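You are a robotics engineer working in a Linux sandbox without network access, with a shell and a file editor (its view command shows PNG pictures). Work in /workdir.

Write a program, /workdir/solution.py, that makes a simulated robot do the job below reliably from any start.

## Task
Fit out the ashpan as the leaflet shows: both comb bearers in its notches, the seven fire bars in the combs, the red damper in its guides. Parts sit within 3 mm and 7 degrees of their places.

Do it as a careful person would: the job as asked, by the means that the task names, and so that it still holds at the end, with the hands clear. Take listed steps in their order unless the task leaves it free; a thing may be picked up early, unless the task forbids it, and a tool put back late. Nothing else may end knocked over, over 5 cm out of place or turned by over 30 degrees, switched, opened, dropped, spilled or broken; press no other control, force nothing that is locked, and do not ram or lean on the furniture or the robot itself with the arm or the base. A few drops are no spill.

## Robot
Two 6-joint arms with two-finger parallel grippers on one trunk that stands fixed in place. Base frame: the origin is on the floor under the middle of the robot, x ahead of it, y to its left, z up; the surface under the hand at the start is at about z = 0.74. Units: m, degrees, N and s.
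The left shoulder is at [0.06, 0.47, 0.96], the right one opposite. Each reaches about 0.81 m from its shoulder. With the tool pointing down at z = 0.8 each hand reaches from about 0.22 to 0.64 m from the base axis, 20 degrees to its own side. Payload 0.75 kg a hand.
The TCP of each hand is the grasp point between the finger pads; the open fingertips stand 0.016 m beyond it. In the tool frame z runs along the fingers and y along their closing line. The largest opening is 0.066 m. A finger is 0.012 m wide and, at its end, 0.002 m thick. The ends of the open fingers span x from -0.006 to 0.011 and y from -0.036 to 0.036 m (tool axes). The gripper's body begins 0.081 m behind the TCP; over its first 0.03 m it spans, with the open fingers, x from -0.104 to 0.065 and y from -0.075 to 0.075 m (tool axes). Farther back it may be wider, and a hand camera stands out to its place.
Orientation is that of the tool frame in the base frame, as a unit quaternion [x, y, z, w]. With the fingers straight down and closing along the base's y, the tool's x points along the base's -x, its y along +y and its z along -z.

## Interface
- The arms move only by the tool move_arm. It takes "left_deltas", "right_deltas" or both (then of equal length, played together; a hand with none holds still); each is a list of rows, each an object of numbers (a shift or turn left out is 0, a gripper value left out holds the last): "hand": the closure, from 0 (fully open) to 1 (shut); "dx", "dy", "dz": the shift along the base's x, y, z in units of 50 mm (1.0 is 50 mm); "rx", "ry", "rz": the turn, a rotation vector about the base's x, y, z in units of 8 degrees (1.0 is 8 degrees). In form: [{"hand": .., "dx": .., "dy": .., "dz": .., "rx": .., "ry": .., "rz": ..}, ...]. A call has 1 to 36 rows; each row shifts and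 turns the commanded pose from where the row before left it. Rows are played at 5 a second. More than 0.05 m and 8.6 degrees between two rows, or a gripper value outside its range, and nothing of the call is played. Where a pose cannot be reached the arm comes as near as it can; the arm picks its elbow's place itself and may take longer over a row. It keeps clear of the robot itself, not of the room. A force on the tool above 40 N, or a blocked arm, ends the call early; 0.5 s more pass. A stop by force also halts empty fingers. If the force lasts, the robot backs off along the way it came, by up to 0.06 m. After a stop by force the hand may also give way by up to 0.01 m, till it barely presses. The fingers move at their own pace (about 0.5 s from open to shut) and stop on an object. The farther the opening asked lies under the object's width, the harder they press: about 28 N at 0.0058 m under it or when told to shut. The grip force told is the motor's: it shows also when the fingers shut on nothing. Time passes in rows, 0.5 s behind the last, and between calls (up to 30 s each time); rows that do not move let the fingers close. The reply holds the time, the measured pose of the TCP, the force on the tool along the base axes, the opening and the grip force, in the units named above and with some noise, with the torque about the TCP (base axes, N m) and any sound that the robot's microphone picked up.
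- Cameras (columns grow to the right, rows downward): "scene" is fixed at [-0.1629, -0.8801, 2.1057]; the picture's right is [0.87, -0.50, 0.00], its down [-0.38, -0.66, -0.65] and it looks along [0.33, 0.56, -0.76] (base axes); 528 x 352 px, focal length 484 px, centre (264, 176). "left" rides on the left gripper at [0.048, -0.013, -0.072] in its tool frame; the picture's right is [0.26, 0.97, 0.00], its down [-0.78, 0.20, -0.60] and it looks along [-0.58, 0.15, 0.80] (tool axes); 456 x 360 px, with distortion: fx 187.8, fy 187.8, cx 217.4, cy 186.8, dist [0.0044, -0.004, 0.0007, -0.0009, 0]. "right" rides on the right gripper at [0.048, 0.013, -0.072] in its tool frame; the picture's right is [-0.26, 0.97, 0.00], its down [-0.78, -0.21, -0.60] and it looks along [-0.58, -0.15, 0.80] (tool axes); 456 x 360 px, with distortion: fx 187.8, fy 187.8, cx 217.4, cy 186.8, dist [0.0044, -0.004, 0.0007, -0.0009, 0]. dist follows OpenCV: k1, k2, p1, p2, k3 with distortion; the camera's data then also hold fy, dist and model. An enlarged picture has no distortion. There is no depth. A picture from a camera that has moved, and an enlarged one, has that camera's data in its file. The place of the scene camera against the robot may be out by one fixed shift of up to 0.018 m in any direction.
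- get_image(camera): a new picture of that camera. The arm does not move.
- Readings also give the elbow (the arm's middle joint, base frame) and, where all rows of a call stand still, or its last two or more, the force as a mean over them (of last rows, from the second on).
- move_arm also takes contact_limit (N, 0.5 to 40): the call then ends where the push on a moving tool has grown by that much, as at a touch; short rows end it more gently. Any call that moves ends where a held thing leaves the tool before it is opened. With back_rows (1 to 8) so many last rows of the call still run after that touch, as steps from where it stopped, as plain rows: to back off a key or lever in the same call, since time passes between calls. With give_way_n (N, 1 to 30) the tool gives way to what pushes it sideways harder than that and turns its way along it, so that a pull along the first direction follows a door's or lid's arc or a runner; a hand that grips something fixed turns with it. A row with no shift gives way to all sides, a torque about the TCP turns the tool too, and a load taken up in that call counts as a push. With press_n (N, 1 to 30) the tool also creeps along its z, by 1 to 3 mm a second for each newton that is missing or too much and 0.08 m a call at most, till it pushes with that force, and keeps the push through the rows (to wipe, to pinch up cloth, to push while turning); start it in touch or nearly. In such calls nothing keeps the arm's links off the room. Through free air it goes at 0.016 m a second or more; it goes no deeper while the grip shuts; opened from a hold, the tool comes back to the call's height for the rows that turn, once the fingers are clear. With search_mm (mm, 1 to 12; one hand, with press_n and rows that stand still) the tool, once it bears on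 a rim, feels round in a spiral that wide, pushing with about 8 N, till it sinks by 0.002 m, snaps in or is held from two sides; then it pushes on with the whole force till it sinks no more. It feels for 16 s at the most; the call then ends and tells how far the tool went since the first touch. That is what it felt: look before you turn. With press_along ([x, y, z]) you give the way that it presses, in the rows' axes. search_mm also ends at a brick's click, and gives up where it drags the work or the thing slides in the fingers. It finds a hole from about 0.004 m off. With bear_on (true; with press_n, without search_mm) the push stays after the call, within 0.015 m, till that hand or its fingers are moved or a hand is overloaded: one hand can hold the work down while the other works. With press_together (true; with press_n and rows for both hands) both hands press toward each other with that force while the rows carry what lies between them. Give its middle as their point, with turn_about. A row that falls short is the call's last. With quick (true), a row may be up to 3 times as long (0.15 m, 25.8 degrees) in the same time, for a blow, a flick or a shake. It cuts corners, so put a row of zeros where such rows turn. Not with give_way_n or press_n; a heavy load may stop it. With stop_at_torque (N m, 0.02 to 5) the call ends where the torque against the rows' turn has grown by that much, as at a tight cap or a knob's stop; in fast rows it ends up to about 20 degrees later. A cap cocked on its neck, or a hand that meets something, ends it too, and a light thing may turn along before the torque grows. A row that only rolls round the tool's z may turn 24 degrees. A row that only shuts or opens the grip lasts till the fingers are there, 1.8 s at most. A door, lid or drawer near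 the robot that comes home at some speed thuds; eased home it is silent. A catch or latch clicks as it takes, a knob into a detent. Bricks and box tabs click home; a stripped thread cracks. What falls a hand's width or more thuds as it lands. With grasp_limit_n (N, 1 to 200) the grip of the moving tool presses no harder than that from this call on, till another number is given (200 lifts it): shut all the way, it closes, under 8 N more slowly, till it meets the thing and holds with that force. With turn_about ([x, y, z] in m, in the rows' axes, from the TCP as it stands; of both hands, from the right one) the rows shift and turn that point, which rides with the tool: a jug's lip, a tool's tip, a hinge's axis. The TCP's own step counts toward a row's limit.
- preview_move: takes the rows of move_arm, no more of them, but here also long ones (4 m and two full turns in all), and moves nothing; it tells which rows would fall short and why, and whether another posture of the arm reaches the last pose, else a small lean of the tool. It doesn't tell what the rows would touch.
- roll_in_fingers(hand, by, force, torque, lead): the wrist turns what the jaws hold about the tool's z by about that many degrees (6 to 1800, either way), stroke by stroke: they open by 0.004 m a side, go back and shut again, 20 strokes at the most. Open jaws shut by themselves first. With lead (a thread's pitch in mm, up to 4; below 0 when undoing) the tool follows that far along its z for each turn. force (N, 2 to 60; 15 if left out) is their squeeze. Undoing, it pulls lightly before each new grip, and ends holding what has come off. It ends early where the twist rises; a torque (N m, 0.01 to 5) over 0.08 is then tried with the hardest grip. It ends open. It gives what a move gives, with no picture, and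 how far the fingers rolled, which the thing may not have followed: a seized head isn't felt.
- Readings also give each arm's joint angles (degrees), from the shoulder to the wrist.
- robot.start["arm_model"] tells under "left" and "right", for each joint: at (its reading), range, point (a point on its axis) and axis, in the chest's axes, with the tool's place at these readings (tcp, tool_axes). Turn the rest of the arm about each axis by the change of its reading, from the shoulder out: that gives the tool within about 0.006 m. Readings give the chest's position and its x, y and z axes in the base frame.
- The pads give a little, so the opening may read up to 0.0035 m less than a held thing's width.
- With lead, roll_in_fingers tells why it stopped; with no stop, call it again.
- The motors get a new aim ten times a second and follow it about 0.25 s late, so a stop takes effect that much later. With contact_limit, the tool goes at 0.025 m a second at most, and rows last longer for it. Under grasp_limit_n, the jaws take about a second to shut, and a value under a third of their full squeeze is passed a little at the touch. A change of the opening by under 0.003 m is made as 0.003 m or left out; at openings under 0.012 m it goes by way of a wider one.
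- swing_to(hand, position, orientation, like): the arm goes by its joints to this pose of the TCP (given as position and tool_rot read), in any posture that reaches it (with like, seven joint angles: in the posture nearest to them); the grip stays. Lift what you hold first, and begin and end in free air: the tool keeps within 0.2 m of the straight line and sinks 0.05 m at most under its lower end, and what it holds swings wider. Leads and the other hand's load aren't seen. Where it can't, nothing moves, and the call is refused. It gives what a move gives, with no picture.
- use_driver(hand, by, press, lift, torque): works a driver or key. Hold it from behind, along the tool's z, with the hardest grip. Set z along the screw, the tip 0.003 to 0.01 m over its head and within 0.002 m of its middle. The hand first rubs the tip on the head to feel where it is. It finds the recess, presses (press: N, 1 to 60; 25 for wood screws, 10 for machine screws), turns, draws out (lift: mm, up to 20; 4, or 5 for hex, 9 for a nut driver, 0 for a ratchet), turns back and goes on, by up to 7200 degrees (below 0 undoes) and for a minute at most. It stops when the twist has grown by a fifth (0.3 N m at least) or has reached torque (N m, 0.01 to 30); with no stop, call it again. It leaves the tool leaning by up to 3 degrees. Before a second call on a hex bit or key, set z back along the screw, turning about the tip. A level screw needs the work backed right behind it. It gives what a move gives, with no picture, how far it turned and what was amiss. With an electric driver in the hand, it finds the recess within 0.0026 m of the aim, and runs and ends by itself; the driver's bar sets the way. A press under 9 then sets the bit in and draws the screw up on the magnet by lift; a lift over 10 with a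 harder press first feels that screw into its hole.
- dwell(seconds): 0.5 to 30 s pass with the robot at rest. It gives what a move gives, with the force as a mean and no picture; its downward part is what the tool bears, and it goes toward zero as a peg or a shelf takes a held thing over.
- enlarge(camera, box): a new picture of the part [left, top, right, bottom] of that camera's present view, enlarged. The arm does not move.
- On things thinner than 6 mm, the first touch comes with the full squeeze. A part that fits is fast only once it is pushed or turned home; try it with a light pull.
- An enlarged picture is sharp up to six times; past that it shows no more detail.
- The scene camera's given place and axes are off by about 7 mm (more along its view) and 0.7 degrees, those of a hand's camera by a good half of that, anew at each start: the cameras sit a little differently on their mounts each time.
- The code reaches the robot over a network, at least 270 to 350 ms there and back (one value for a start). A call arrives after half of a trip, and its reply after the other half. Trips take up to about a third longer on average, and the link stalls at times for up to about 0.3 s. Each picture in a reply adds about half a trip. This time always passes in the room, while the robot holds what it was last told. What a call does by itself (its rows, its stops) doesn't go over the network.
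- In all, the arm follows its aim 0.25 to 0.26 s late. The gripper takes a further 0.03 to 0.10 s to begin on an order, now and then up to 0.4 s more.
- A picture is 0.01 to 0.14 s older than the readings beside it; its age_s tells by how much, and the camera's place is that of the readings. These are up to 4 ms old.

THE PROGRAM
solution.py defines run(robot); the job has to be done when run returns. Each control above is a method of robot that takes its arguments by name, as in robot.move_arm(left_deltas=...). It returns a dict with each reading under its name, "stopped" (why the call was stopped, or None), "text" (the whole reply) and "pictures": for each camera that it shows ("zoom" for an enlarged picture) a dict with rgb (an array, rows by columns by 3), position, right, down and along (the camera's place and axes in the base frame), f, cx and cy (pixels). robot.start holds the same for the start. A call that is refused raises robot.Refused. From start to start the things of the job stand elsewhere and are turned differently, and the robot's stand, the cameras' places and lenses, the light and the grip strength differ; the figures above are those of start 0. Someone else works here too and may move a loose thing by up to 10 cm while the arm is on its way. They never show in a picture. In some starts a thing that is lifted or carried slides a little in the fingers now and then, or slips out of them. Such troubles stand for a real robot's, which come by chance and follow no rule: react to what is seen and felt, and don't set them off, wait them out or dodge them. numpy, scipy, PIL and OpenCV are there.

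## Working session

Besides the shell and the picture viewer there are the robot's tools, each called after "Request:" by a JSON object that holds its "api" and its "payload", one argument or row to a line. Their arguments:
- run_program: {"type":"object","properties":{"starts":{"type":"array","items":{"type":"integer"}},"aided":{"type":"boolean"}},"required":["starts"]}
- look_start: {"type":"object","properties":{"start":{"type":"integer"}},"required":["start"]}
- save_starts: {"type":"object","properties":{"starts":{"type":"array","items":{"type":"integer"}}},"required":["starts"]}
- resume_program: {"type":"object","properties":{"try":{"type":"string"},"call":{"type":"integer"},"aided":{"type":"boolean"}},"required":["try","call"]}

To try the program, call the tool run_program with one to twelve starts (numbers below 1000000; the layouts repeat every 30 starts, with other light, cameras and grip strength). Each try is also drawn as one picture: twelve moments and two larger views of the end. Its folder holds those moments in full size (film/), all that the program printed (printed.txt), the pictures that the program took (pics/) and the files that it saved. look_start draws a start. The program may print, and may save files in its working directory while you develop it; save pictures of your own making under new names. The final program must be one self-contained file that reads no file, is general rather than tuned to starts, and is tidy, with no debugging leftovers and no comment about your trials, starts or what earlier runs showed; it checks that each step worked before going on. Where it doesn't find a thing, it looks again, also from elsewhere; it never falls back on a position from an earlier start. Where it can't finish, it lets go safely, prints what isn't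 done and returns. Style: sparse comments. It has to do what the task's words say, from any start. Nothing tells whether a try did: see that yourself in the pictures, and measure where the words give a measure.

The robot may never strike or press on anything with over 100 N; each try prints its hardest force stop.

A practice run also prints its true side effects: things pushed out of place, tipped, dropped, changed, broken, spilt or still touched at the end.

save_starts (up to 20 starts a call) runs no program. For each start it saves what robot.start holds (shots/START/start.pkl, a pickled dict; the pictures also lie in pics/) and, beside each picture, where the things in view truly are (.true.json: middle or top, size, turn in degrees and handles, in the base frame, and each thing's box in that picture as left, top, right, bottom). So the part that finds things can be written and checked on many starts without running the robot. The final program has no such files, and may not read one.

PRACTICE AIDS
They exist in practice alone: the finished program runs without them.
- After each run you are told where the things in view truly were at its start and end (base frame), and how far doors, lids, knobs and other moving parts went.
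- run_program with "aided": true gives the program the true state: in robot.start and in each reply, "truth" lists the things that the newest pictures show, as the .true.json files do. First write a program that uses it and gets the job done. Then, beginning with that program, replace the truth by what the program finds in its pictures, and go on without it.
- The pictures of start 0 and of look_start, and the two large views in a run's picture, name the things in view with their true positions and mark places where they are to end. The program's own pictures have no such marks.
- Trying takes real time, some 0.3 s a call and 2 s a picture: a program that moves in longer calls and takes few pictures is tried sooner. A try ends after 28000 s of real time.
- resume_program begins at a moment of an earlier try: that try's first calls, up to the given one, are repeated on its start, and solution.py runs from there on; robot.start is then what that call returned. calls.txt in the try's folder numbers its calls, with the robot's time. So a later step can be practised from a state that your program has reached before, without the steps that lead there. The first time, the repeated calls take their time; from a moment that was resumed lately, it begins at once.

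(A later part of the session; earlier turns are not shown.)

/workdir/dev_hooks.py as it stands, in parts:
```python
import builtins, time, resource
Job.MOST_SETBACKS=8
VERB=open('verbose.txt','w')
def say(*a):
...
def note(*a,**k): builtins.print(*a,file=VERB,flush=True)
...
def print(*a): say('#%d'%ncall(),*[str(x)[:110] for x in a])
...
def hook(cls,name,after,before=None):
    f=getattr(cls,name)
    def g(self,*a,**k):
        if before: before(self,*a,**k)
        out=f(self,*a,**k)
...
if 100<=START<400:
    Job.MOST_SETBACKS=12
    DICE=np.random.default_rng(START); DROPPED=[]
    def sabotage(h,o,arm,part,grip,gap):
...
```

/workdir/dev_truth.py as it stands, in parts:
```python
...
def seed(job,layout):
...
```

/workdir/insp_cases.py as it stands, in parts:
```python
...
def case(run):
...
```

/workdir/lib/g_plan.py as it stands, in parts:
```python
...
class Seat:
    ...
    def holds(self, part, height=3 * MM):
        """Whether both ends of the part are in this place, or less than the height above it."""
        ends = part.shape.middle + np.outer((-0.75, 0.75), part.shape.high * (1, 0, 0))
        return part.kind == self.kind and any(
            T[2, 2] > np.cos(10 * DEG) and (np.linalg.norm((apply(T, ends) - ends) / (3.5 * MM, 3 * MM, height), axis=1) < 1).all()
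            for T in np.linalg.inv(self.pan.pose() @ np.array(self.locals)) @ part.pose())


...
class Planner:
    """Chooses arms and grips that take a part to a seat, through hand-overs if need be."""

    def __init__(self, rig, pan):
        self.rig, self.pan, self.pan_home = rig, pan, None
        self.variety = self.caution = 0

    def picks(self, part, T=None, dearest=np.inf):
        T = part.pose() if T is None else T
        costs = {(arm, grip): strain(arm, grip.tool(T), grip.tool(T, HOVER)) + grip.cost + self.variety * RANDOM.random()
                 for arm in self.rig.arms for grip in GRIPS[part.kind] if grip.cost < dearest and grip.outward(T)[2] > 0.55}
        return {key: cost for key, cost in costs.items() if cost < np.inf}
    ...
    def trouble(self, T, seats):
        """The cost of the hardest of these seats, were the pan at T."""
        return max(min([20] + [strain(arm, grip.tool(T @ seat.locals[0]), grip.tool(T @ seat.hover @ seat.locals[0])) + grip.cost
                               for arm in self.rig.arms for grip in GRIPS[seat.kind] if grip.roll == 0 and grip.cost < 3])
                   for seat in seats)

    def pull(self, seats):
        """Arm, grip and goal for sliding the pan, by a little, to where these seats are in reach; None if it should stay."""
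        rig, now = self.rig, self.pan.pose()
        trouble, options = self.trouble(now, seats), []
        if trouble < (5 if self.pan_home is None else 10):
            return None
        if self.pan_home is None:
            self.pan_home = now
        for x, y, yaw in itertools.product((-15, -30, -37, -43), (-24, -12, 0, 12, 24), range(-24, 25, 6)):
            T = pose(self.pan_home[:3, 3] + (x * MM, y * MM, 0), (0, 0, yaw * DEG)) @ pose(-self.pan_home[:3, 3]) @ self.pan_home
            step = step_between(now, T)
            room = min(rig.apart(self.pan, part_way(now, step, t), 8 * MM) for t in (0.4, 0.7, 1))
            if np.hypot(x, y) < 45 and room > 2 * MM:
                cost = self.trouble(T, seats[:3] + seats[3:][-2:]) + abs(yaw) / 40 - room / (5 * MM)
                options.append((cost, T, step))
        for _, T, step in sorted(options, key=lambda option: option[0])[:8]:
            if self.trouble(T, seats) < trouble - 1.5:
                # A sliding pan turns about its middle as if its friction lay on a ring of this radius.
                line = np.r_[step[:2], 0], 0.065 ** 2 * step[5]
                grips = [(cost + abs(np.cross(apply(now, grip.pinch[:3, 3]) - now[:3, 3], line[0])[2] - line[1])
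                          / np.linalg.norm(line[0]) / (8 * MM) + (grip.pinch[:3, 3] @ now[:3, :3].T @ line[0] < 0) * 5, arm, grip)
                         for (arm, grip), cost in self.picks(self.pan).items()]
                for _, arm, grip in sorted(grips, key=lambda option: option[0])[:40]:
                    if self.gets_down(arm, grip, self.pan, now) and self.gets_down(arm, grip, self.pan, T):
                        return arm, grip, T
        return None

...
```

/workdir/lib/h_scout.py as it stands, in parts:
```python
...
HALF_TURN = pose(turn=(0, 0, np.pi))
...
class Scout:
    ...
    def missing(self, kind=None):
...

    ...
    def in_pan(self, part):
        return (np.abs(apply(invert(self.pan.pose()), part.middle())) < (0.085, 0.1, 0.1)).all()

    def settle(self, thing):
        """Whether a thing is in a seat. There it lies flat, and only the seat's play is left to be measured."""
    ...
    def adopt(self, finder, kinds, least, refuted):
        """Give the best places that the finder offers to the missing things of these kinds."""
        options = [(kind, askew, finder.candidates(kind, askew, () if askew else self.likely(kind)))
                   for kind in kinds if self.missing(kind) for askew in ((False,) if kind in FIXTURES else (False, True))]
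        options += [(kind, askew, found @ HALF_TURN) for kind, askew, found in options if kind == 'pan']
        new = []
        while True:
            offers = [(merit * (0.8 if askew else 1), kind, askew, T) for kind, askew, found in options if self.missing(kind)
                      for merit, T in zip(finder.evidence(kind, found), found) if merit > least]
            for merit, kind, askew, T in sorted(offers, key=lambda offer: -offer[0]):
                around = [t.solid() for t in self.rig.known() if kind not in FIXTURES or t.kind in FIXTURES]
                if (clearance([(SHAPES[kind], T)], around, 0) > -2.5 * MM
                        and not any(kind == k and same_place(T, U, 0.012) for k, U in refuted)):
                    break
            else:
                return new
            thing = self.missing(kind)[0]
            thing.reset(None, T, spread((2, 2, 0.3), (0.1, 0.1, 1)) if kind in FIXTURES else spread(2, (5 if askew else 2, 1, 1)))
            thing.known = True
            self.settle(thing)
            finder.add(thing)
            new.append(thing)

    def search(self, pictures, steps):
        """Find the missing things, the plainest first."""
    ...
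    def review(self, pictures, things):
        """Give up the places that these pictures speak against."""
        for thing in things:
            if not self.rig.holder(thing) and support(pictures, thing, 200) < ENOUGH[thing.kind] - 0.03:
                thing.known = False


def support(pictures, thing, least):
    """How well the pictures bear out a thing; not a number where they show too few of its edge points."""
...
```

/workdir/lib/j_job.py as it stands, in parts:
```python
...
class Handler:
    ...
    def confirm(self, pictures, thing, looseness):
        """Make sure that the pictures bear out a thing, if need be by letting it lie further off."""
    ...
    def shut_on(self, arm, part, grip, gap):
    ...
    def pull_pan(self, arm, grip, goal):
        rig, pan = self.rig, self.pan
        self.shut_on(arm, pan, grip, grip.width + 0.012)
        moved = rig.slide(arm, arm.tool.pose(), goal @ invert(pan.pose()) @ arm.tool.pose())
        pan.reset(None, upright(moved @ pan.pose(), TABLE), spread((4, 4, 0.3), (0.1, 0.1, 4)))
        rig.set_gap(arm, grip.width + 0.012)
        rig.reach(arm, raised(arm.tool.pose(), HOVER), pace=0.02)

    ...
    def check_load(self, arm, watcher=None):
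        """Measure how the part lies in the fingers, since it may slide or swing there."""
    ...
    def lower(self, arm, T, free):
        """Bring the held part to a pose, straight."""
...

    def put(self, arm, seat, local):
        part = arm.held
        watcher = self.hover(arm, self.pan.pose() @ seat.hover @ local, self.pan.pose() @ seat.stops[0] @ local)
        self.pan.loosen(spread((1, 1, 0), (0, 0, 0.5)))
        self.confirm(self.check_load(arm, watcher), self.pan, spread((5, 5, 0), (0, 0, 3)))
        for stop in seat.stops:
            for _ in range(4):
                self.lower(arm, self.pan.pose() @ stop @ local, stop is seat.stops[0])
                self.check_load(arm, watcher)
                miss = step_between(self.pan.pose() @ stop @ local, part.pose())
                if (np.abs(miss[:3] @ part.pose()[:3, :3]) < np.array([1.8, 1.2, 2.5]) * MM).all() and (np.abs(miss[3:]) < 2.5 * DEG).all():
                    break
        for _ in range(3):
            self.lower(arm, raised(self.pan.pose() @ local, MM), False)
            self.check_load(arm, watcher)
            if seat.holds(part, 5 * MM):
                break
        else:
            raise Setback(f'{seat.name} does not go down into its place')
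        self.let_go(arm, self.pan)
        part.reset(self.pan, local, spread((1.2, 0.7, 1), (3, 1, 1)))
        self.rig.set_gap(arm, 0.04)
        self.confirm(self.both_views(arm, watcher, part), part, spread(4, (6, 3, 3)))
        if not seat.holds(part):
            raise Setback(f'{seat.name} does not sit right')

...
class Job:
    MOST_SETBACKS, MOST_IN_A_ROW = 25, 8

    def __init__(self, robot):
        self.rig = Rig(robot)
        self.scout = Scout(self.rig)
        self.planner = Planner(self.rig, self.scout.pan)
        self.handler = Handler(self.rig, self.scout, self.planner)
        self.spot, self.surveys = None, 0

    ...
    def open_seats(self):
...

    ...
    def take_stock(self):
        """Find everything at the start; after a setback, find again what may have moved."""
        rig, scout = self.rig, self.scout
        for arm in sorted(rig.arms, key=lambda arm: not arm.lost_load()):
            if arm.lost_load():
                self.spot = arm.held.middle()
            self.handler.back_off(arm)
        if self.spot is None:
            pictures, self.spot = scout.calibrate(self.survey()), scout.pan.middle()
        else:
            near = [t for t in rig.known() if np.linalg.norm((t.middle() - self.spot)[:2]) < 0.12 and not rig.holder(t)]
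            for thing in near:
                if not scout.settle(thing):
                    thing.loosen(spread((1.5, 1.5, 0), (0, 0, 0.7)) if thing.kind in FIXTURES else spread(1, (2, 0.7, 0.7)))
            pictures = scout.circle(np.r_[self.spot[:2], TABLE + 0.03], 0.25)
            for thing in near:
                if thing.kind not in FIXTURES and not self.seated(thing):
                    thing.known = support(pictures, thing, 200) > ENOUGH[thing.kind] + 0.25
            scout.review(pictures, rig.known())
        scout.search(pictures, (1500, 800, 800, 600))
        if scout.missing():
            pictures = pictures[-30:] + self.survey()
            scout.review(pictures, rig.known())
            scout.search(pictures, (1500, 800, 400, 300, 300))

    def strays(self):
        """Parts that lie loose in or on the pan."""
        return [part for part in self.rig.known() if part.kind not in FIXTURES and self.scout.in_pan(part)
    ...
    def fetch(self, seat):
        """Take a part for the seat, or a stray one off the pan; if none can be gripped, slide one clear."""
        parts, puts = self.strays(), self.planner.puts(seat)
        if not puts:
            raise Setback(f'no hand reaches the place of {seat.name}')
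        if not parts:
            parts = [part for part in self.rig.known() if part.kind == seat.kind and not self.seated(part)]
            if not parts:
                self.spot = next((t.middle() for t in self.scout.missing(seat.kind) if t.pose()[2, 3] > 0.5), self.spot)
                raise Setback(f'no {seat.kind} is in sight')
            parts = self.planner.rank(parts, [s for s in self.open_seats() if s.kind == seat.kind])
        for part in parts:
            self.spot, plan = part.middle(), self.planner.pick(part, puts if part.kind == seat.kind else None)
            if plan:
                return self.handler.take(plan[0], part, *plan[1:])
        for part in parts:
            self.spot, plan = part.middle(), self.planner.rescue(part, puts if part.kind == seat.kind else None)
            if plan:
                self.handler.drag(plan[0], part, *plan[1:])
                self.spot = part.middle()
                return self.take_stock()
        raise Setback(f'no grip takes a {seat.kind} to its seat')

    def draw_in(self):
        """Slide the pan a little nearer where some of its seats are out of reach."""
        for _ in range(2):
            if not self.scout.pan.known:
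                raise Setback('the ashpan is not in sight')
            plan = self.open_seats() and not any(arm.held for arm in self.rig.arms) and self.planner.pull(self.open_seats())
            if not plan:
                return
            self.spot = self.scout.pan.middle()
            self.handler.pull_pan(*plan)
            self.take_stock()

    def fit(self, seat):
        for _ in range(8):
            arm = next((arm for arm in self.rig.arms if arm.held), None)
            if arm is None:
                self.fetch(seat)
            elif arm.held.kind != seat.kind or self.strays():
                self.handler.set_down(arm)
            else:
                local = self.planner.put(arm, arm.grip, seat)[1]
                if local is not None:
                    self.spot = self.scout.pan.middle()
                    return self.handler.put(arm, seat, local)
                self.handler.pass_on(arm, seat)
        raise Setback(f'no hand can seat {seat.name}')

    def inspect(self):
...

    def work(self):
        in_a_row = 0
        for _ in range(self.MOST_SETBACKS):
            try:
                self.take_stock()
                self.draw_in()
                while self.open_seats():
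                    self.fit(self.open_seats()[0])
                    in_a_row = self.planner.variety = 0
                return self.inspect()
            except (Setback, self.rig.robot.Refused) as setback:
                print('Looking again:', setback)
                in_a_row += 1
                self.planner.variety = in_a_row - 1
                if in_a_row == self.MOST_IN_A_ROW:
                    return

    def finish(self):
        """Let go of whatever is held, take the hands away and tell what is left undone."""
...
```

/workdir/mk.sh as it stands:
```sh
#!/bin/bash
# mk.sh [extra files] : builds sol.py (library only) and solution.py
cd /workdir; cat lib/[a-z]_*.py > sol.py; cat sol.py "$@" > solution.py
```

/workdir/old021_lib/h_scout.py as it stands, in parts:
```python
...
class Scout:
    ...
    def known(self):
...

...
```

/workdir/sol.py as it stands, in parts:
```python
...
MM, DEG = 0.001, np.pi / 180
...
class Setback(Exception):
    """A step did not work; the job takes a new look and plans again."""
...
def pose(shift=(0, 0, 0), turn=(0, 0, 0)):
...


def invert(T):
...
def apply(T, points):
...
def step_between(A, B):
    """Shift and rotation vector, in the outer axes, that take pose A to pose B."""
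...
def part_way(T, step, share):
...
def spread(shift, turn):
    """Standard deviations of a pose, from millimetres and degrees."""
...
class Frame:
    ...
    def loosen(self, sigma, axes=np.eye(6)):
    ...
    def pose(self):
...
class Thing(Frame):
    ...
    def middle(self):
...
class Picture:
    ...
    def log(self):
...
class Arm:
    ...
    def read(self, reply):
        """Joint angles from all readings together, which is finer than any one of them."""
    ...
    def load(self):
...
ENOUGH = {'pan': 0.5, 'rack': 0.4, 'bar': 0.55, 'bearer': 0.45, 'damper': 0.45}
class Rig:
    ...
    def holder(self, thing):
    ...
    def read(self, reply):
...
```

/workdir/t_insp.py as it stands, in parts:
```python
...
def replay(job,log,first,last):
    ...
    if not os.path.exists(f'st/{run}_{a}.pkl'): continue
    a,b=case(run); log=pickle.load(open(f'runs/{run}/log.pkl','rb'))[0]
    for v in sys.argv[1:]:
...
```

```bash
cd /workdir; python3 - <<'E'
def sub(path,a,b):
    s=open(path).read(); assert s.count(a)==1,(path,a,s.count(a)); open(path,'w').write(s.replace(a,b))
sub('lib/h_scout.py','''        options += [(kind, askew, found @ HALF_TURN) for kind, askew, found in options if kind == 'pan']
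''','''        for kind, _, found in options:
            if kind == 'pan':
                # Both ways round look much alike, so a pan that was moved is taken to face as before.
                found[found[:, :3, 0] @ self.pan.pose()[:3, 0] < 0] @= HALF_TURN
''')
sub('lib/h_scout.py','''            if not self.rig.holder(thing) and support(pictures, thing, 200) < ENOUGH[thing.kind] - 0.03:
                thing.known = False
''','''            refuted = support(pictures, thing, 200) < ENOUGH[thing.kind] - 0.03
            if not self.rig.holder(thing) and (refuted or thing.parent is self.pan and not self.pan.known):
                thing.known = False
''')
sub('lib/j_job.py','''        self.shut_on(arm, pan, grip, grip.width + 0.012)
''','''        self.shut_on(arm, pan, grip, grip.width + 0.012)
        if self.planner.pan_home is None:
            self.planner.pan_home = pan.pose()
''')
sub('lib/j_job.py','''        self.pan.loosen(spread((1, 1, 0), (0, 0, 0.5)))
        self.confirm(self.check_load(arm, watcher), self.pan, spread((5, 5, 0), (0, 0, 3)))
        for stop in seat.stops:
            for _ in range(4):
                self.lower(arm, self.pan.pose() @ stop @ local, stop is seat.stops[0])
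                self.check_load(arm, watcher)
''','''        self.pan.loosen(spread((1, 1, 0), (0, 0, 0.5)))
        self.check_both(arm, watcher)
        for stop in seat.stops:
            for _ in range(4):
                self.lower(arm, self.pan.pose() @ stop @ local, stop is seat.stops[0])
                self.check_both(arm, watcher)
''')
sub('lib/j_job.py','''            self.check_load(arm, watcher)
            if seat.holds(part, 5 * MM):''','''            self.check_both(arm, watcher)
            if seat.holds(part, 5 * MM):''')
sub('lib/j_job.py','''    def put(self, arm, seat, local):''','''    def check_both(self, arm, watcher):
        """Measure the held part, and make sure that the pan still stands under it."""
        self.confirm(self.check_load(arm, watcher), self.pan, spread((5, 5, 0), (0, 0, 3)))

    def put(self, arm, seat, local):''')
sub('lib/j_job.py','''            scout.review(pictures, rig.known())
        scout.search(pictures, (1500, 800, 800, 600))''','''            scout.review(pictures, [thing for thing in rig.known() if thing.kind != 'rack'])
        scout.search(pictures, (1500, 800, 800, 600))''')
sub('lib/j_job.py','''        for _ in range(2):
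            if not self.scout.pan.known:
                raise Setback('the ashpan is not in sight')
            plan = self.open_seats() and not any(arm.held for arm in self.rig.arms) and self.planner.pull(self.open_seats())
''','''        for _ in range(2):
            plan = self.open_seats() and self.planner.pull(self.open_seats())
''')
sub('lib/j_job.py','''            scout.search(pictures, (1500, 800, 400, 300, 300))
''','''            scout.search(pictures, (1500, 800, 400, 300, 300))
        if not scout.pan.known:
            raise Setback('the ashpan is not in sight')
''')
sub('lib/j_job.py','''                    return self.handler.put(arm, seat, local)
''','''                    self.handler.put(arm, seat, local)
                    self.in_a_row = self.planner.variety = 0
                    return
''')
sub('lib/j_job.py','''        in_a_row = 0
        for _ in range(self.MOST_SETBACKS):
            try:
                self.take_stock()
                self.draw_in()
                while self.open_seats():
                    self.fit(self.open_seats()[0])
                    in_a_row = self.planner.variety = 0
                return self.inspect()
            except (Setback, self.rig.robot.Refused) as setback:
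                print('Looking again:', setback)
                in_a_row += 1
                self.planner.variety = in_a_row - 1
                if in_a_row == self.MOST_IN_A_ROW:
                    return
''','''        for _ in range(self.MOST_SETBACKS):
            try:
                self.take_stock()
                if any(arm.held for arm in self.rig.arms):
                    self.fit(self.open_seats()[0])
                self.draw_in()
                while self.open_seats():
                    self.fit(self.open_seats()[0])
                return self.inspect()
            except (Setback, self.rig.robot.Refused) as setback:
                print('Looking again:', setback)
                self.planner.variety = self.in_a_row
                self.in_a_row += 1
                if self.in_a_row == self.MOST_IN_A_ROW:
                    return
''')
sub('lib/j_job.py','self.spot, self.surveys = None, 0','self.spot, self.surveys, self.in_a_row = None, 0, 0')
sub('lib/g_plan.py','''        if self.pan_home is None:
            self.pan_home = now
''','''        home = now if self.pan_home is None or trouble == self.BEYOND and self.variety > 1 else self.pan_home
''')
sub('lib/g_plan.py','''pose(self.pan_home[:3, 3] + (x * MM, y * MM, 0), (0, 0, yaw * DEG)) @ pose(-self.pan_home[:3, 3]) @ self.pan_home''','''part_way(home, spread((x, y, 0), (0, 0, yaw)), 1)''')
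sub('lib/g_plan.py','max(min([20] + [','max(min([self.BEYOND] + [')
sub('lib/g_plan.py','''through hand-overs if need be."""
''','''through hand-overs if need be."""
    BEYOND = 20
''')
E
./mk.sh dev_hooks.py devlog.py; python3 - <<'E'
import numpy as np; print(np.__version__)
a=np.tile(np.eye(4),(3,1,1)); m=np.array([True,False,True]); H=np.diag([-1.,-1,1,1])
a[m]@=H; print(a[:,0,0])
a=np.zeros((0,4,4)); a[a[:,:3,0]@np.ones(3)<0]@=H
E
sed -n '/def pull/,/return None$/p' lib/g_plan.py | head -12
```

```text
2.3.5
[-1.  1. -1.]
    def pull(self, seats):
        """Arm, grip and goal for sliding the pan, by a little, to where these seats are in reach; None if it should stay."""
        rig, now = self.rig, self.pan.pose()
        trouble, options = self.trouble(now, seats), []
        if trouble < (5 if self.pan_home is None else 10):
            return None
```

```bash
cd /workdir; python3 - <<'E'
def sub(path,a,b):
    s=open(path).read(); assert s.count(a)==1,(path,a,s.count(a)); open(path,'w').write(s.replace(a,b))
sub('lib/h_scout.py','''                found[found[:, :3, 0] @ self.pan.pose()[:3, 0] < 0] @= HALF_TURN
''','''                turned = found[:, :3, 0] @ self.pan.pose()[:3, 0] < 0
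                found[turned] = found[turned] @ HALF_TURN
''')
sub('lib/h_scout.py','return (np.abs(apply(invert(self.pan.pose()), part.middle())) < (0.085, 0.1, 0.1)).all()','return self.pan.known and (np.abs(apply(invert(self.pan.pose()), part.middle())) < (0.085, 0.1, 0.1)).all()')
sub('lib/g_plan.py','return part.kind == self.kind and any(','return self.pan.known and part.kind == self.kind and any(')
E
./mk.sh dev_hooks.py devlog.py; cat > t_insp3.py <<'E'
from t_insp import *
import time
for run in sys.argv[1:]:
    a,b=case(run); log=pickle.load(open(f'runs/{run}/log.pkl','rb'))[0]
    for d in ((0,12,3),(21,0,0),(40,-40,10),(6,5,-2)):
        S.RANDOM=np.random.default_rng(1); t0=time.process_time()
        job=state.load(run,a,S); sc=job.scout; T0=sc.pan.pose()
        sc.pan.local=T0@pose((d[0]*MM,d[1]*MM,0),(0,0,d[2]*DEG))
        sc.pan.loosen(spread((1.5,1.5,0),(0,0,.7))); parts=[p for p in job.rig.known() if sc.settle(p)]
        pics=replay(job,log,a,b); s0=support(pics,sc.pan,200)
        sc.review(pics,[t for t in job.rig.known() if t.kind!='rack']); lost=len(sc.missing())
        sc.search(pics,(1500,800,800,600))
        print(run[4:],d,'sup %.2f lost'%s0,lost,'->',step_between(np.eye(4),invert(T0)@sc.pan.pose())[[0,1,5]]/(MM,MM,DEG),'%.2f'%support(pics,sc.pan,200),'missing',[t.kind for t in sc.missing()],'open',[s.name for s in job.open_seats()],'%.0fs'%(time.process_time()-t0),flush=True)
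E
export OMP_NUM_THREADS=1 OPENBLAS_NUM_THREADS=1; (python3 t_insp3.py 024_start73 025_start88 > /tmp/i0.txt 2>&1 & python3 t_insp3.py 025_start82 023_start70 > /tmp/i1.txt 2>&1; wait); cat /tmp/i0.txt /tmp/i1.txt
```

```text
start73 (0, 12, 3) sup 0.64 lost 0 -> [0.5 3.2 0. ] 0.64 missing [] open ['comb bearer 2', 'damper'] 2s
start73 (21, 0, 0) sup 0.42 lost 11 -> [0.4 0.4 0.1] 0.72 missing ['bearer', 'bar', 'bar'] open ['comb bearer 2', 'fire bar 4', 'fire bar 7'] 60s
start73 (40, -40, 10) sup 0.08 lost 11 -> [0.4 0.2 0.1] 0.65 missing [] open [] 48s
start73 (6, 5, -2) sup 0.78 lost 0 -> [0.5 0.4 0. ] 0.78 missing [] open [] 2s
start88 (0, 12, 3) sup 0.36 lost 11 -> [ 1.1  0.3 -0.2] 0.66 missing [] open [] 34s
start88 (21, 0, 0) sup 0.44 lost 11 -> [ 0.7  0.2 -0.3] 0.69 missing ['bearer', 'bar', 'bar', 'bar', 'bar'] open ['comb bearer 2', 'fire bar 4', 'fire bar 5', 'fire bar 6', 'fire bar 7'] 55s
start88 (40, -40, 10) sup 0.12 lost 11 -> [ 2.   0.1 -0.3] 0.65 missing [] open [] 33s
start88 (6, 5, -2) sup 0.69 lost 0 -> [ 0.4  0.7 -0.2] 0.69 missing [] open [] 2s
start82 (0, 12, 3) sup 0.41 lost 11 -> [-1.3 -1.  -0.2] 0.71 missing [] open [] 31s
start82 (21, 0, 0) sup 0.42 lost 11 -> [-1.5 -0.8 -0.3] 0.71 missing ['bearer', 'bar'] open ['comb bearer 2', 'fire bar 4'] 60s
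start82 (40, -40, 10) sup 0.13 lost 11 -> [-0.8 -1.3 -0.2] 0.70 missing [] open [] 35s
start82 (6, 5, -2) sup 0.59 lost 1 -> [-1.5  1.9 -0.2] 0.59 missing [] open ['comb bearer 1'] 13s
start70 (0, 12, 3) sup 0.42 lost 11 -> [0.1 7.5 1.1] 0.67 missing [] open [] 35s
start70 (21, 0, 0) sup 0.37 lost 11 -> [-0.1  7.9  1.1] 0.65 missing ['bearer', 'bar'] open ['comb bearer 2', 'fire bar 2', 'fire bar 3', 'fire bar 5', 'fire bar 6'] 66s
start70 (40, -40, 10) sup 0.10 lost 11 -> [-0.1  7.5  1.1] 0.68 missing [] open [] 44s
start70 (6, 5, -2) sup 0.72 lost 0 -> [0.2 8.1 1. ] 0.72 missing [] open [] 2s
```

```bash
cd /workdir; cat >> dev_hooks.py <<'E'
hook(Finder,'evidence',lambda f,o,kind,T,*a: kind=='pan' and len(T)==2 and len(f.clues)>2 and note('  ways',o.round()))
E
./mk.sh dev_hooks.py devlog.py; python3 -c "import solution"; rm -f stream.pkl; python3 -c "
import random; random.seed(5)
print([30*random.randrange(40,33000)+l for l in (11,14,21,3,18,8,2,5)])"
```

```text
[503411, 706094, 58221, 916653, 490848, 103148, 309572, 223775]
```

```bash
cd /workdir; python3 - <<'E'
def sub(path,a,b):
    s=open(path).read(); assert s.count(a)==1,(path,a,s.count(a)); open(path,'w').write(s.replace(a,b))
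sub('lib/j_job.py','''                self.spot = part.middle()
                return self.take_stock()
''','''                self.spot = part.middle()
                raise Setback(f'a {part.kind} had to be slid clear')
''')
sub('lib/j_job.py','MOST_SETBACKS, MOST_IN_A_ROW = 25, 8','MOST_SETBACKS, MOST_IN_A_ROW = 32, 13')
sub('dev_hooks.py','Job.MOST_SETBACKS=8\n','Job.MOST_SETBACKS=12\n')
E
./mk.sh dev_hooks.py devlog.py; python3 -c "import solution"; rm -f stream.pkl; grep -h -A1 'FINAL damper' runs/027*/verbose.txt | grep cpu
```

```text
cpu 174 mem 497
cpu 179 mem 490
cpu 1461 mem 511
cpu 314 mem 524
cpu 258 mem 515
cpu 156 mem 494
cpu 227 mem 516
cpu 156 mem 494
```

Request:
{"api": "run_program", "payload": {
  "starts": [503411,706094,58221,916653,490848,103148,309572,223775]
}}

```text
start 503411: the program ran to its end; ended at 847 s after 458 calls; force stops 0; side effects: none; picture: runs/028_start503411/film.png
truly, at the start (base frame, m): ashpan middle [0.501, 0.043, 0.765], turned -79.0 degrees; comb bearer middle [0.525, -0.252, 0.752], turned 175.0 degrees; comb bearer middle [0.445, -0.19, 0.775], turned 0.0 degrees; fire bar middle [0.445, 0.313, 0.764], turned 0.0 degrees; fire bar middle [0.445, 0.28, 0.764], turned 0.0 degrees; fire bar middle [0.385, 0.406, 0.754], turned 5.0 degrees; fire bar middle [0.445, 0.214, 0.764], turned 0.0 degrees; fire bar middle [0.445, 0.181, 0.764], turned 0.0 degrees; fire bar middle [0.445, -0.091, 0.764], turned 0.0 degrees; fire bar middle [0.445, -0.124, 0.764], turned 0.0 degrees; damper slide middle [0.445, -0.223, 0.782], turned 0.0 degrees
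truly, at the end (base frame, m): ashpan middle [0.501, 0.043, 0.765], turned -79.0 degrees; comb bearer middle [0.569, 0.057, 0.782], turned -79.0 degrees; comb bearer middle [0.441, 0.032, 0.782], turned -79.0 degrees; fire bar middle [0.506, 0.045, 0.788], turned -169.0 degrees; fire bar middle [0.494, 0.107, 0.788], turned -169.0 degrees; fire bar middle [0.51, 0.025, 0.788], turned -169.0 degrees; fire bar middle [0.501, 0.066, 0.788], turned -169.0 degrees; fire bar middle [0.497, 0.086, 0.788], turned -169.0 degrees; fire bar middle [0.517, -0.018, 0.788], turned 11.0 degrees; fire bar middle [0.514, 0.004, 0.788], turned 11.0 degrees; damper slide middle [0.414, 0.027, 0.778], turned -79.0 degrees; scrap tray middle [0.625, 0.62, 0.754], turned -90.0 degrees
#95 Looking again: a part has slipped from the fingers
#388 Looking again: a part has slipped from the fingers
#458 All parts are in their places.

start 706094: the program ran to its end; ended at 742 s after 417 calls; force stops 0; side effects: none; picture: runs/028_start706094/film.png
truly, at the start (base frame, m): ashpan middle [0.458, 0.009, 0.765], turned 102.0 degrees; comb bearer middle [0.395, -0.207, 0.775], turned 0.0 degrees; comb bearer middle [0.403, -0.309, 0.752], turned 177.0 degrees; fire bar middle [0.395, 0.263, 0.764], turned 0.0 degrees; fire bar middle [0.536, 0.365, 0.754], turned -32.0 degrees; fire bar middle [0.395, 0.197, 0.764], turned 0.0 degrees; fire bar middle [0.395, 0.164, 0.764], turned 0.0 degrees; fire bar middle [0.395, 0.131, 0.764], turned 0.0 degrees; fire bar middle [0.395, -0.141, 0.764], turned 0.0 degrees; fire bar middle [0.395, -0.174, 0.764], turned 0.0 degrees; damper slide middle [0.395, -0.273, 0.782], turned 0.0 degrees; firegrate leaflet middle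 [0.731, 0.095, 0.873], turned -91.0 degrees
truly, at the end (base frame, m): ashpan middle [0.459, 0.008, 0.765], turned 102.0 degrees; comb bearer middle [0.519, 0.02, 0.782], turned -78.0 degrees; comb bearer middle [0.392, -0.007, 0.782], turned 102.0 degrees; fire bar middle [0.459, -0.015, 0.788], turned -168.0 degrees; fire bar middle [0.446, 0.047, 0.788], turned 12.0 degrees; fire bar middle [0.455, 0.007, 0.788], turned -167.0 degrees; fire bar middle [0.45, 0.026, 0.788], turned -168.0 degrees; fire bar middle [0.443, 0.068, 0.788], turned -168.0 degrees; fire bar middle [0.469, -0.055, 0.788], turned -168.0 degrees; fire bar middle [0.465, -0.035, 0.788], turned -168.0 degrees; damper slide middle [0.546, 0.026, 0.778], turned -78.0 degrees; scrap tray middle [0.575, 0.57, 0.754], turned -90.0 degrees
#417 All parts are in their places.

start 58221: the program ran to its end; ended at 658 s after 370 calls; force stops 0; side effects: none; picture: runs/028_start58221/film.png
truly, at the start (base frame, m): ashpan middle [0.454, 0.047, 0.765], turned -102.0 degrees; comb bearer middle [0.445, -0.157, 0.775], turned 0.0 degrees; comb bearer middle [0.457, -0.257, 0.752], turned -175.0 degrees; fire bar middle [0.357, 0.356, 0.754], turned -178.0 degrees; fire bar middle [0.445, 0.28, 0.764], turned 0.0 degrees; fire bar middle [0.445, 0.247, 0.764], turned 0.0 degrees; fire bar middle [0.445, 0.214, 0.764], turned 0.0 degrees; fire bar middle [0.445, 0.181, 0.764], turned 0.0 degrees; fire bar middle [0.445, -0.091, 0.764], turned 0.0 degrees; fire bar middle [0.445, -0.124, 0.764], turned 0.0 degrees; damper slide middle [0.445, -0.223, 0.782], turned 0.0 degrees
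truly, at the end (base frame, m): ashpan middle [0.454, 0.047, 0.765], turned -102.0 degrees; comb bearer middle [0.521, 0.033, 0.782], turned 78.0 degrees; comb bearer middle [0.394, 0.061, 0.782], turned 78.0 degrees; fire bar middle [0.467, 0.088, 0.788], turned -12.0 degrees; fire bar middle [0.454, 0.027, 0.788], turned 168.0 degrees; fire bar middle [0.47, 0.109, 0.788], turned 168.0 degrees; fire bar middle [0.459, 0.047, 0.788], turned 168.0 degrees; fire bar middle [0.462, 0.068, 0.788], turned -12.0 degrees; fire bar middle [0.449, 0.006, 0.788], turned -12.0 degrees; fire bar middle [0.446, -0.015, 0.788], turned -12.0 degrees; damper slide middle [0.366, 0.066, 0.778], turned -102.0 degrees; scrap tray middle [0.625, 0.62, 0.754], turned -90.0 degrees
#370 All parts are in their places.

start 916653: the program ran to its end; ended at 870 s after 484 calls; force stops 0; side effects: none; picture: runs/028_start916653/film.png
truly, at the start (base frame, m): ashpan middle [0.474, 0.045, 0.765], turned -172.0 degrees; comb bearer middle [0.445, -0.157, 0.775], turned 0.0 degrees; comb bearer middle [0.445, -0.19, 0.775], turned 0.0 degrees; fire bar middle [0.501, 0.434, 0.754], turned -43.0 degrees; fire bar middle [0.445, 0.28, 0.764], turned 0.0 degrees; fire bar middle [0.445, 0.247, 0.764], turned 0.0 degrees; fire bar middle [0.445, 0.214, 0.764], turned 0.0 degrees; fire bar middle [0.445, 0.181, 0.764], turned 0.0 degrees; fire bar middle [0.445, -0.091, 0.764], turned 0.0 degrees; fire bar middle [0.445, -0.124, 0.764], turned 0.0 degrees; damper slide middle [0.445, -0.223, 0.782], turned 0.0 degrees
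truly, at the end (base frame, m): ashpan middle [0.475, 0.045, 0.765], turned -172.0 degrees; comb bearer middle [0.467, 0.106, 0.782], turned -173.0 degrees; comb bearer middle [0.485, -0.023, 0.782], turned -172.0 degrees; fire bar middle [0.518, 0.047, 0.788], turned 98.0 degrees; fire bar middle [0.539, 0.049, 0.788], turned 98.0 degrees; fire bar middle [0.477, 0.041, 0.788], turned 98.0 degrees; fire bar middle [0.456, 0.04, 0.788], turned 98.0 degrees; fire bar middle [0.497, 0.044, 0.788], turned -83.0 degrees; fire bar middle [0.435, 0.037, 0.788], turned 98.0 degrees; fire bar middle [0.413, 0.034, 0.788], turned 97.0 degrees; damper slide middle [0.463, 0.135, 0.778], turned -172.0 degrees; scrap tray middle [0.625, 0.62, 0.754], turned -90.0 degrees
#484 All parts are in their places.

start 490848: the program ran to its end; ended at 517 s after 232 calls; force stops 0; side effects: none; picture: runs/028_start490848/film.png
truly, at the start (base frame, m): ashpan middle [0.576, -0.008, 0.765], turned 5.0 degrees; comb bearer middle [0.445, -0.207, 0.775], turned 0.0 degrees; comb bearer middle [0.445, -0.24, 0.775], turned 0.0 degrees; fire bar middle [0.377, 0.294, 0.744], turned 179.0 degrees; fire bar middle [0.445, 0.23, 0.764], turned 0.0 degrees; fire bar middle [0.445, 0.197, 0.764], turned 0.0 degrees; fire bar middle [0.445, 0.164, 0.764], turned 0.0 degrees; fire bar middle [0.445, 0.131, 0.764], turned 0.0 degrees; fire bar middle [0.445, -0.141, 0.764], turned 0.0 degrees; fire bar middle [0.445, -0.174, 0.764], turned 0.0 degrees; damper slide middle [0.445, -0.273, 0.782], turned 0.0 degrees
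truly, at the end (base frame, m): ashpan middle [0.639, -0.053, 0.765], turned 5.0 degrees; comb bearer middle [0.445, -0.207, 0.775], turned 0.0 degrees; comb bearer middle [0.644, -0.113, 0.782], turned 5.0 degrees; fire bar middle [0.377, 0.294, 0.744], turned 179.0 degrees; fire bar middle [0.445, 0.23, 0.764], turned 0.0 degrees; fire bar middle [0.445, 0.197, 0.764], turned 0.0 degrees; fire bar middle [0.445, 0.164, 0.764], turned 0.0 degrees; fire bar middle [0.445, 0.131, 0.764], turned 0.0 degrees; fire bar middle [0.445, -0.141, 0.764], turned 0.0 degrees; fire bar middle [0.445, -0.174, 0.764], turned 0.0 degrees; damper slide middle [0.445, -0.273, 0.782], turned 0.0 degrees; scrap tray middle [0.625, 0.57, 0.754], turned -90.0 degrees
PULL #77 left r0 o-48 l28 [-43.  12.  24.]
#81 Looking again: a pan is not where it was expected
#120 Looking again: no hand reaches the place of comb bearer 2
#132 Looking again: no hand reaches the place of comb bearer 2
#143 Looking again: no hand reaches the place of comb bearer 2
#154 Looking again: no hand reaches the place of comb bearer 2
#165 Looking again: no hand reaches the place of comb bearer 2
#176 Looking again: no hand reaches the place of comb bearer 2
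#187 Looking again: no hand reaches the place of comb bearer 2
#198 Looking again: no hand reaches the place of comb bearer 2
#209 Looking again: no hand reaches the place of comb bearer 2
#220 Looking again: no hand reaches the place of comb bearer 2
#231 Looking again: no hand reaches the place of comb bearer 2
#232 Not done: comb bearer 2, fire bar 1, fire bar 2, fire bar 3, fire bar 4, fire bar 5, fire bar 6, fire bar 7, d

start 103148: the program ran to its end; ended at 997 s after 542 calls; force stops 0; side effects: none; picture: runs/028_start103148/film.png
truly, at the start (base frame, m): ashpan middle [0.556, 0.036, 0.765], turned 68.0 degrees; comb bearer middle [0.516, -0.25, 0.752], turned -5.0 degrees; comb bearer middle [0.445, -0.19, 0.775], turned 0.0 degrees; fire bar middle [0.445, 0.313, 0.764], turned 0.0 degrees; fire bar middle [0.639, 0.359, 0.754], turned 20.0 degrees; fire bar middle [0.445, 0.247, 0.764], turned 0.0 degrees; fire bar middle [0.445, 0.214, 0.764], turned 0.0 degrees; fire bar middle [0.445, 0.181, 0.764], turned 0.0 degrees; fire bar middle [0.326, 0.031, 0.754], turned -87.0 degrees; fire bar middle [0.445, -0.124, 0.764], turned 0.0 degrees; damper slide middle [0.445, -0.223, 0.782], turned 0.0 degrees
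truly, at the end (base frame, m): ashpan middle [0.524, 0.035, 0.765], turned 58.0 degrees; comb bearer middle [0.466, 0.071, 0.782], turned 58.0 degrees; comb bearer middle [0.576, 0.002, 0.782], turned 58.0 degrees; fire bar middle [0.499, 0.0, 0.788], turned 148.0 degrees; fire bar middle [0.488, -0.018, 0.788], turned -32.0 degrees; fire bar middle [0.51, 0.018, 0.788], turned 148.0 degrees; fire bar middle [0.521, 0.036, 0.788], turned 148.0 degrees; fire bar middle [0.544, 0.072, 0.788], turned -32.0 degrees; fire bar middle [0.554, 0.09, 0.788], turned -32.0 degrees; fire bar middle [0.533, 0.053, 0.788], turned -32.0 degrees; damper slide middle [0.6, -0.012, 0.778], turned 58.0 degrees; scrap tray middle [0.625, 0.62, 0.754], turned -90.0 degrees
PULL #77 left r0 o36 l15 [-43.   0.  -6.]
PULL #111 left r0 o24 l28 [-3.7  -8.41 -2.6 ]
#212 Looking again: something is in the way of the bearer
PULL #250 left r0 o-24 l-15 [ 1.95 -6.32 -8.24]
#542 All parts are in their places.

start 309572: the program ran to its end; ended at 668 s after 396 calls; force stops 0; side effects: none; picture: runs/028_start309572/film.png
truly, at the start (base frame, m): ashpan middle [0.486, 0.003, 0.765], turned -84.0 degrees; comb bearer middle [0.495, -0.207, 0.775], turned 0.0 degrees; comb bearer middle [0.495, -0.24, 0.775], turned 0.0 degrees; fire bar middle [0.431, 0.372, 0.754], turned -44.0 degrees; fire bar middle [0.495, 0.23, 0.764], turned 0.0 degrees; fire bar middle [0.495, 0.197, 0.764], turned 0.0 degrees; fire bar middle [0.495, 0.164, 0.764], turned 0.0 degrees; fire bar middle [0.495, 0.131, 0.764], turned 0.0 degrees; fire bar middle [0.495, -0.141, 0.764], turned 0.0 degrees; fire bar middle [0.495, -0.174, 0.764], turned 0.0 degrees; damper slide middle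 [0.495, -0.273, 0.782], turned 0.0 degrees
truly, at the end (base frame, m): ashpan middle [0.486, 0.003, 0.765], turned -84.0 degrees; comb bearer middle [0.425, -0.002, 0.782], turned 95.0 degrees; comb bearer middle [0.554, 0.01, 0.782], turned 96.0 degrees; fire bar middle [0.492, -0.016, 0.788], turned -175.0 degrees; fire bar middle [0.485, 0.046, 0.788], turned 5.0 degrees; fire bar middle [0.483, 0.067, 0.788], turned 5.0 degrees; fire bar middle [0.487, 0.025, 0.788], turned 5.0 degrees; fire bar middle [0.489, 0.004, 0.788], turned 5.0 degrees; fire bar middle [0.496, -0.058, 0.788], turned 5.0 degrees; fire bar middle [0.493, -0.037, 0.788], turned 5.0 degrees; damper slide middle [0.396, -0.006, 0.778], turned -85.0 degrees; scrap tray middle [0.675, 0.57, 0.754], turned -90.0 degrees
#396 All parts are in their places.

start 223775: the program ran to its end; ended at 657 s after 364 calls; force stops 0; side effects: none; picture: runs/028_start223775/film.png
truly, at the start (base frame, m): ashpan middle [0.345, 0.003, 0.765], turned -7.0 degrees; comb bearer middle [0.345, -0.207, 0.775], turned 0.0 degrees; comb bearer middle [0.345, -0.24, 0.775], turned 0.0 degrees; fire bar middle [0.351, 0.318, 0.754], turned 42.0 degrees; fire bar middle [0.345, 0.23, 0.764], turned 0.0 degrees; fire bar middle [0.345, 0.197, 0.764], turned 0.0 degrees; fire bar middle [0.345, 0.164, 0.764], turned 0.0 degrees; fire bar middle [0.345, 0.131, 0.764], turned 0.0 degrees; fire bar middle [0.345, -0.141, 0.764], turned 0.0 degrees; fire bar middle [0.345, -0.174, 0.764], turned 0.0 degrees; damper slide middle [0.345, -0.273, 0.782], turned 0.0 degrees
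truly, at the end (base frame, m): ashpan middle [0.345, 0.004, 0.765], turned -7.0 degrees; comb bearer middle [0.337, -0.058, 0.782], turned 173.0 degrees; comb bearer middle [0.352, 0.072, 0.782], turned 173.0 degrees; fire bar middle [0.303, 0.012, 0.788], turned 83.0 degrees; fire bar middle [0.323, 0.01, 0.788], turned 83.0 degrees; fire bar middle [0.345, 0.008, 0.788], turned 84.0 degrees; fire bar middle [0.282, 0.014, 0.788], turned 83.0 degrees; fire bar middle [0.366, 0.005, 0.788], turned 83.0 degrees; fire bar middle [0.407, 0.0, 0.788], turned -97.0 degrees; fire bar middle [0.386, 0.001, 0.788], turned -97.0 degrees; damper slide middle [0.333, -0.085, 0.778], turned 173.0 degrees; scrap tray middle [0.525, 0.57, 0.754], turned -90.0 degrees
#364 All parts are in their places.
```

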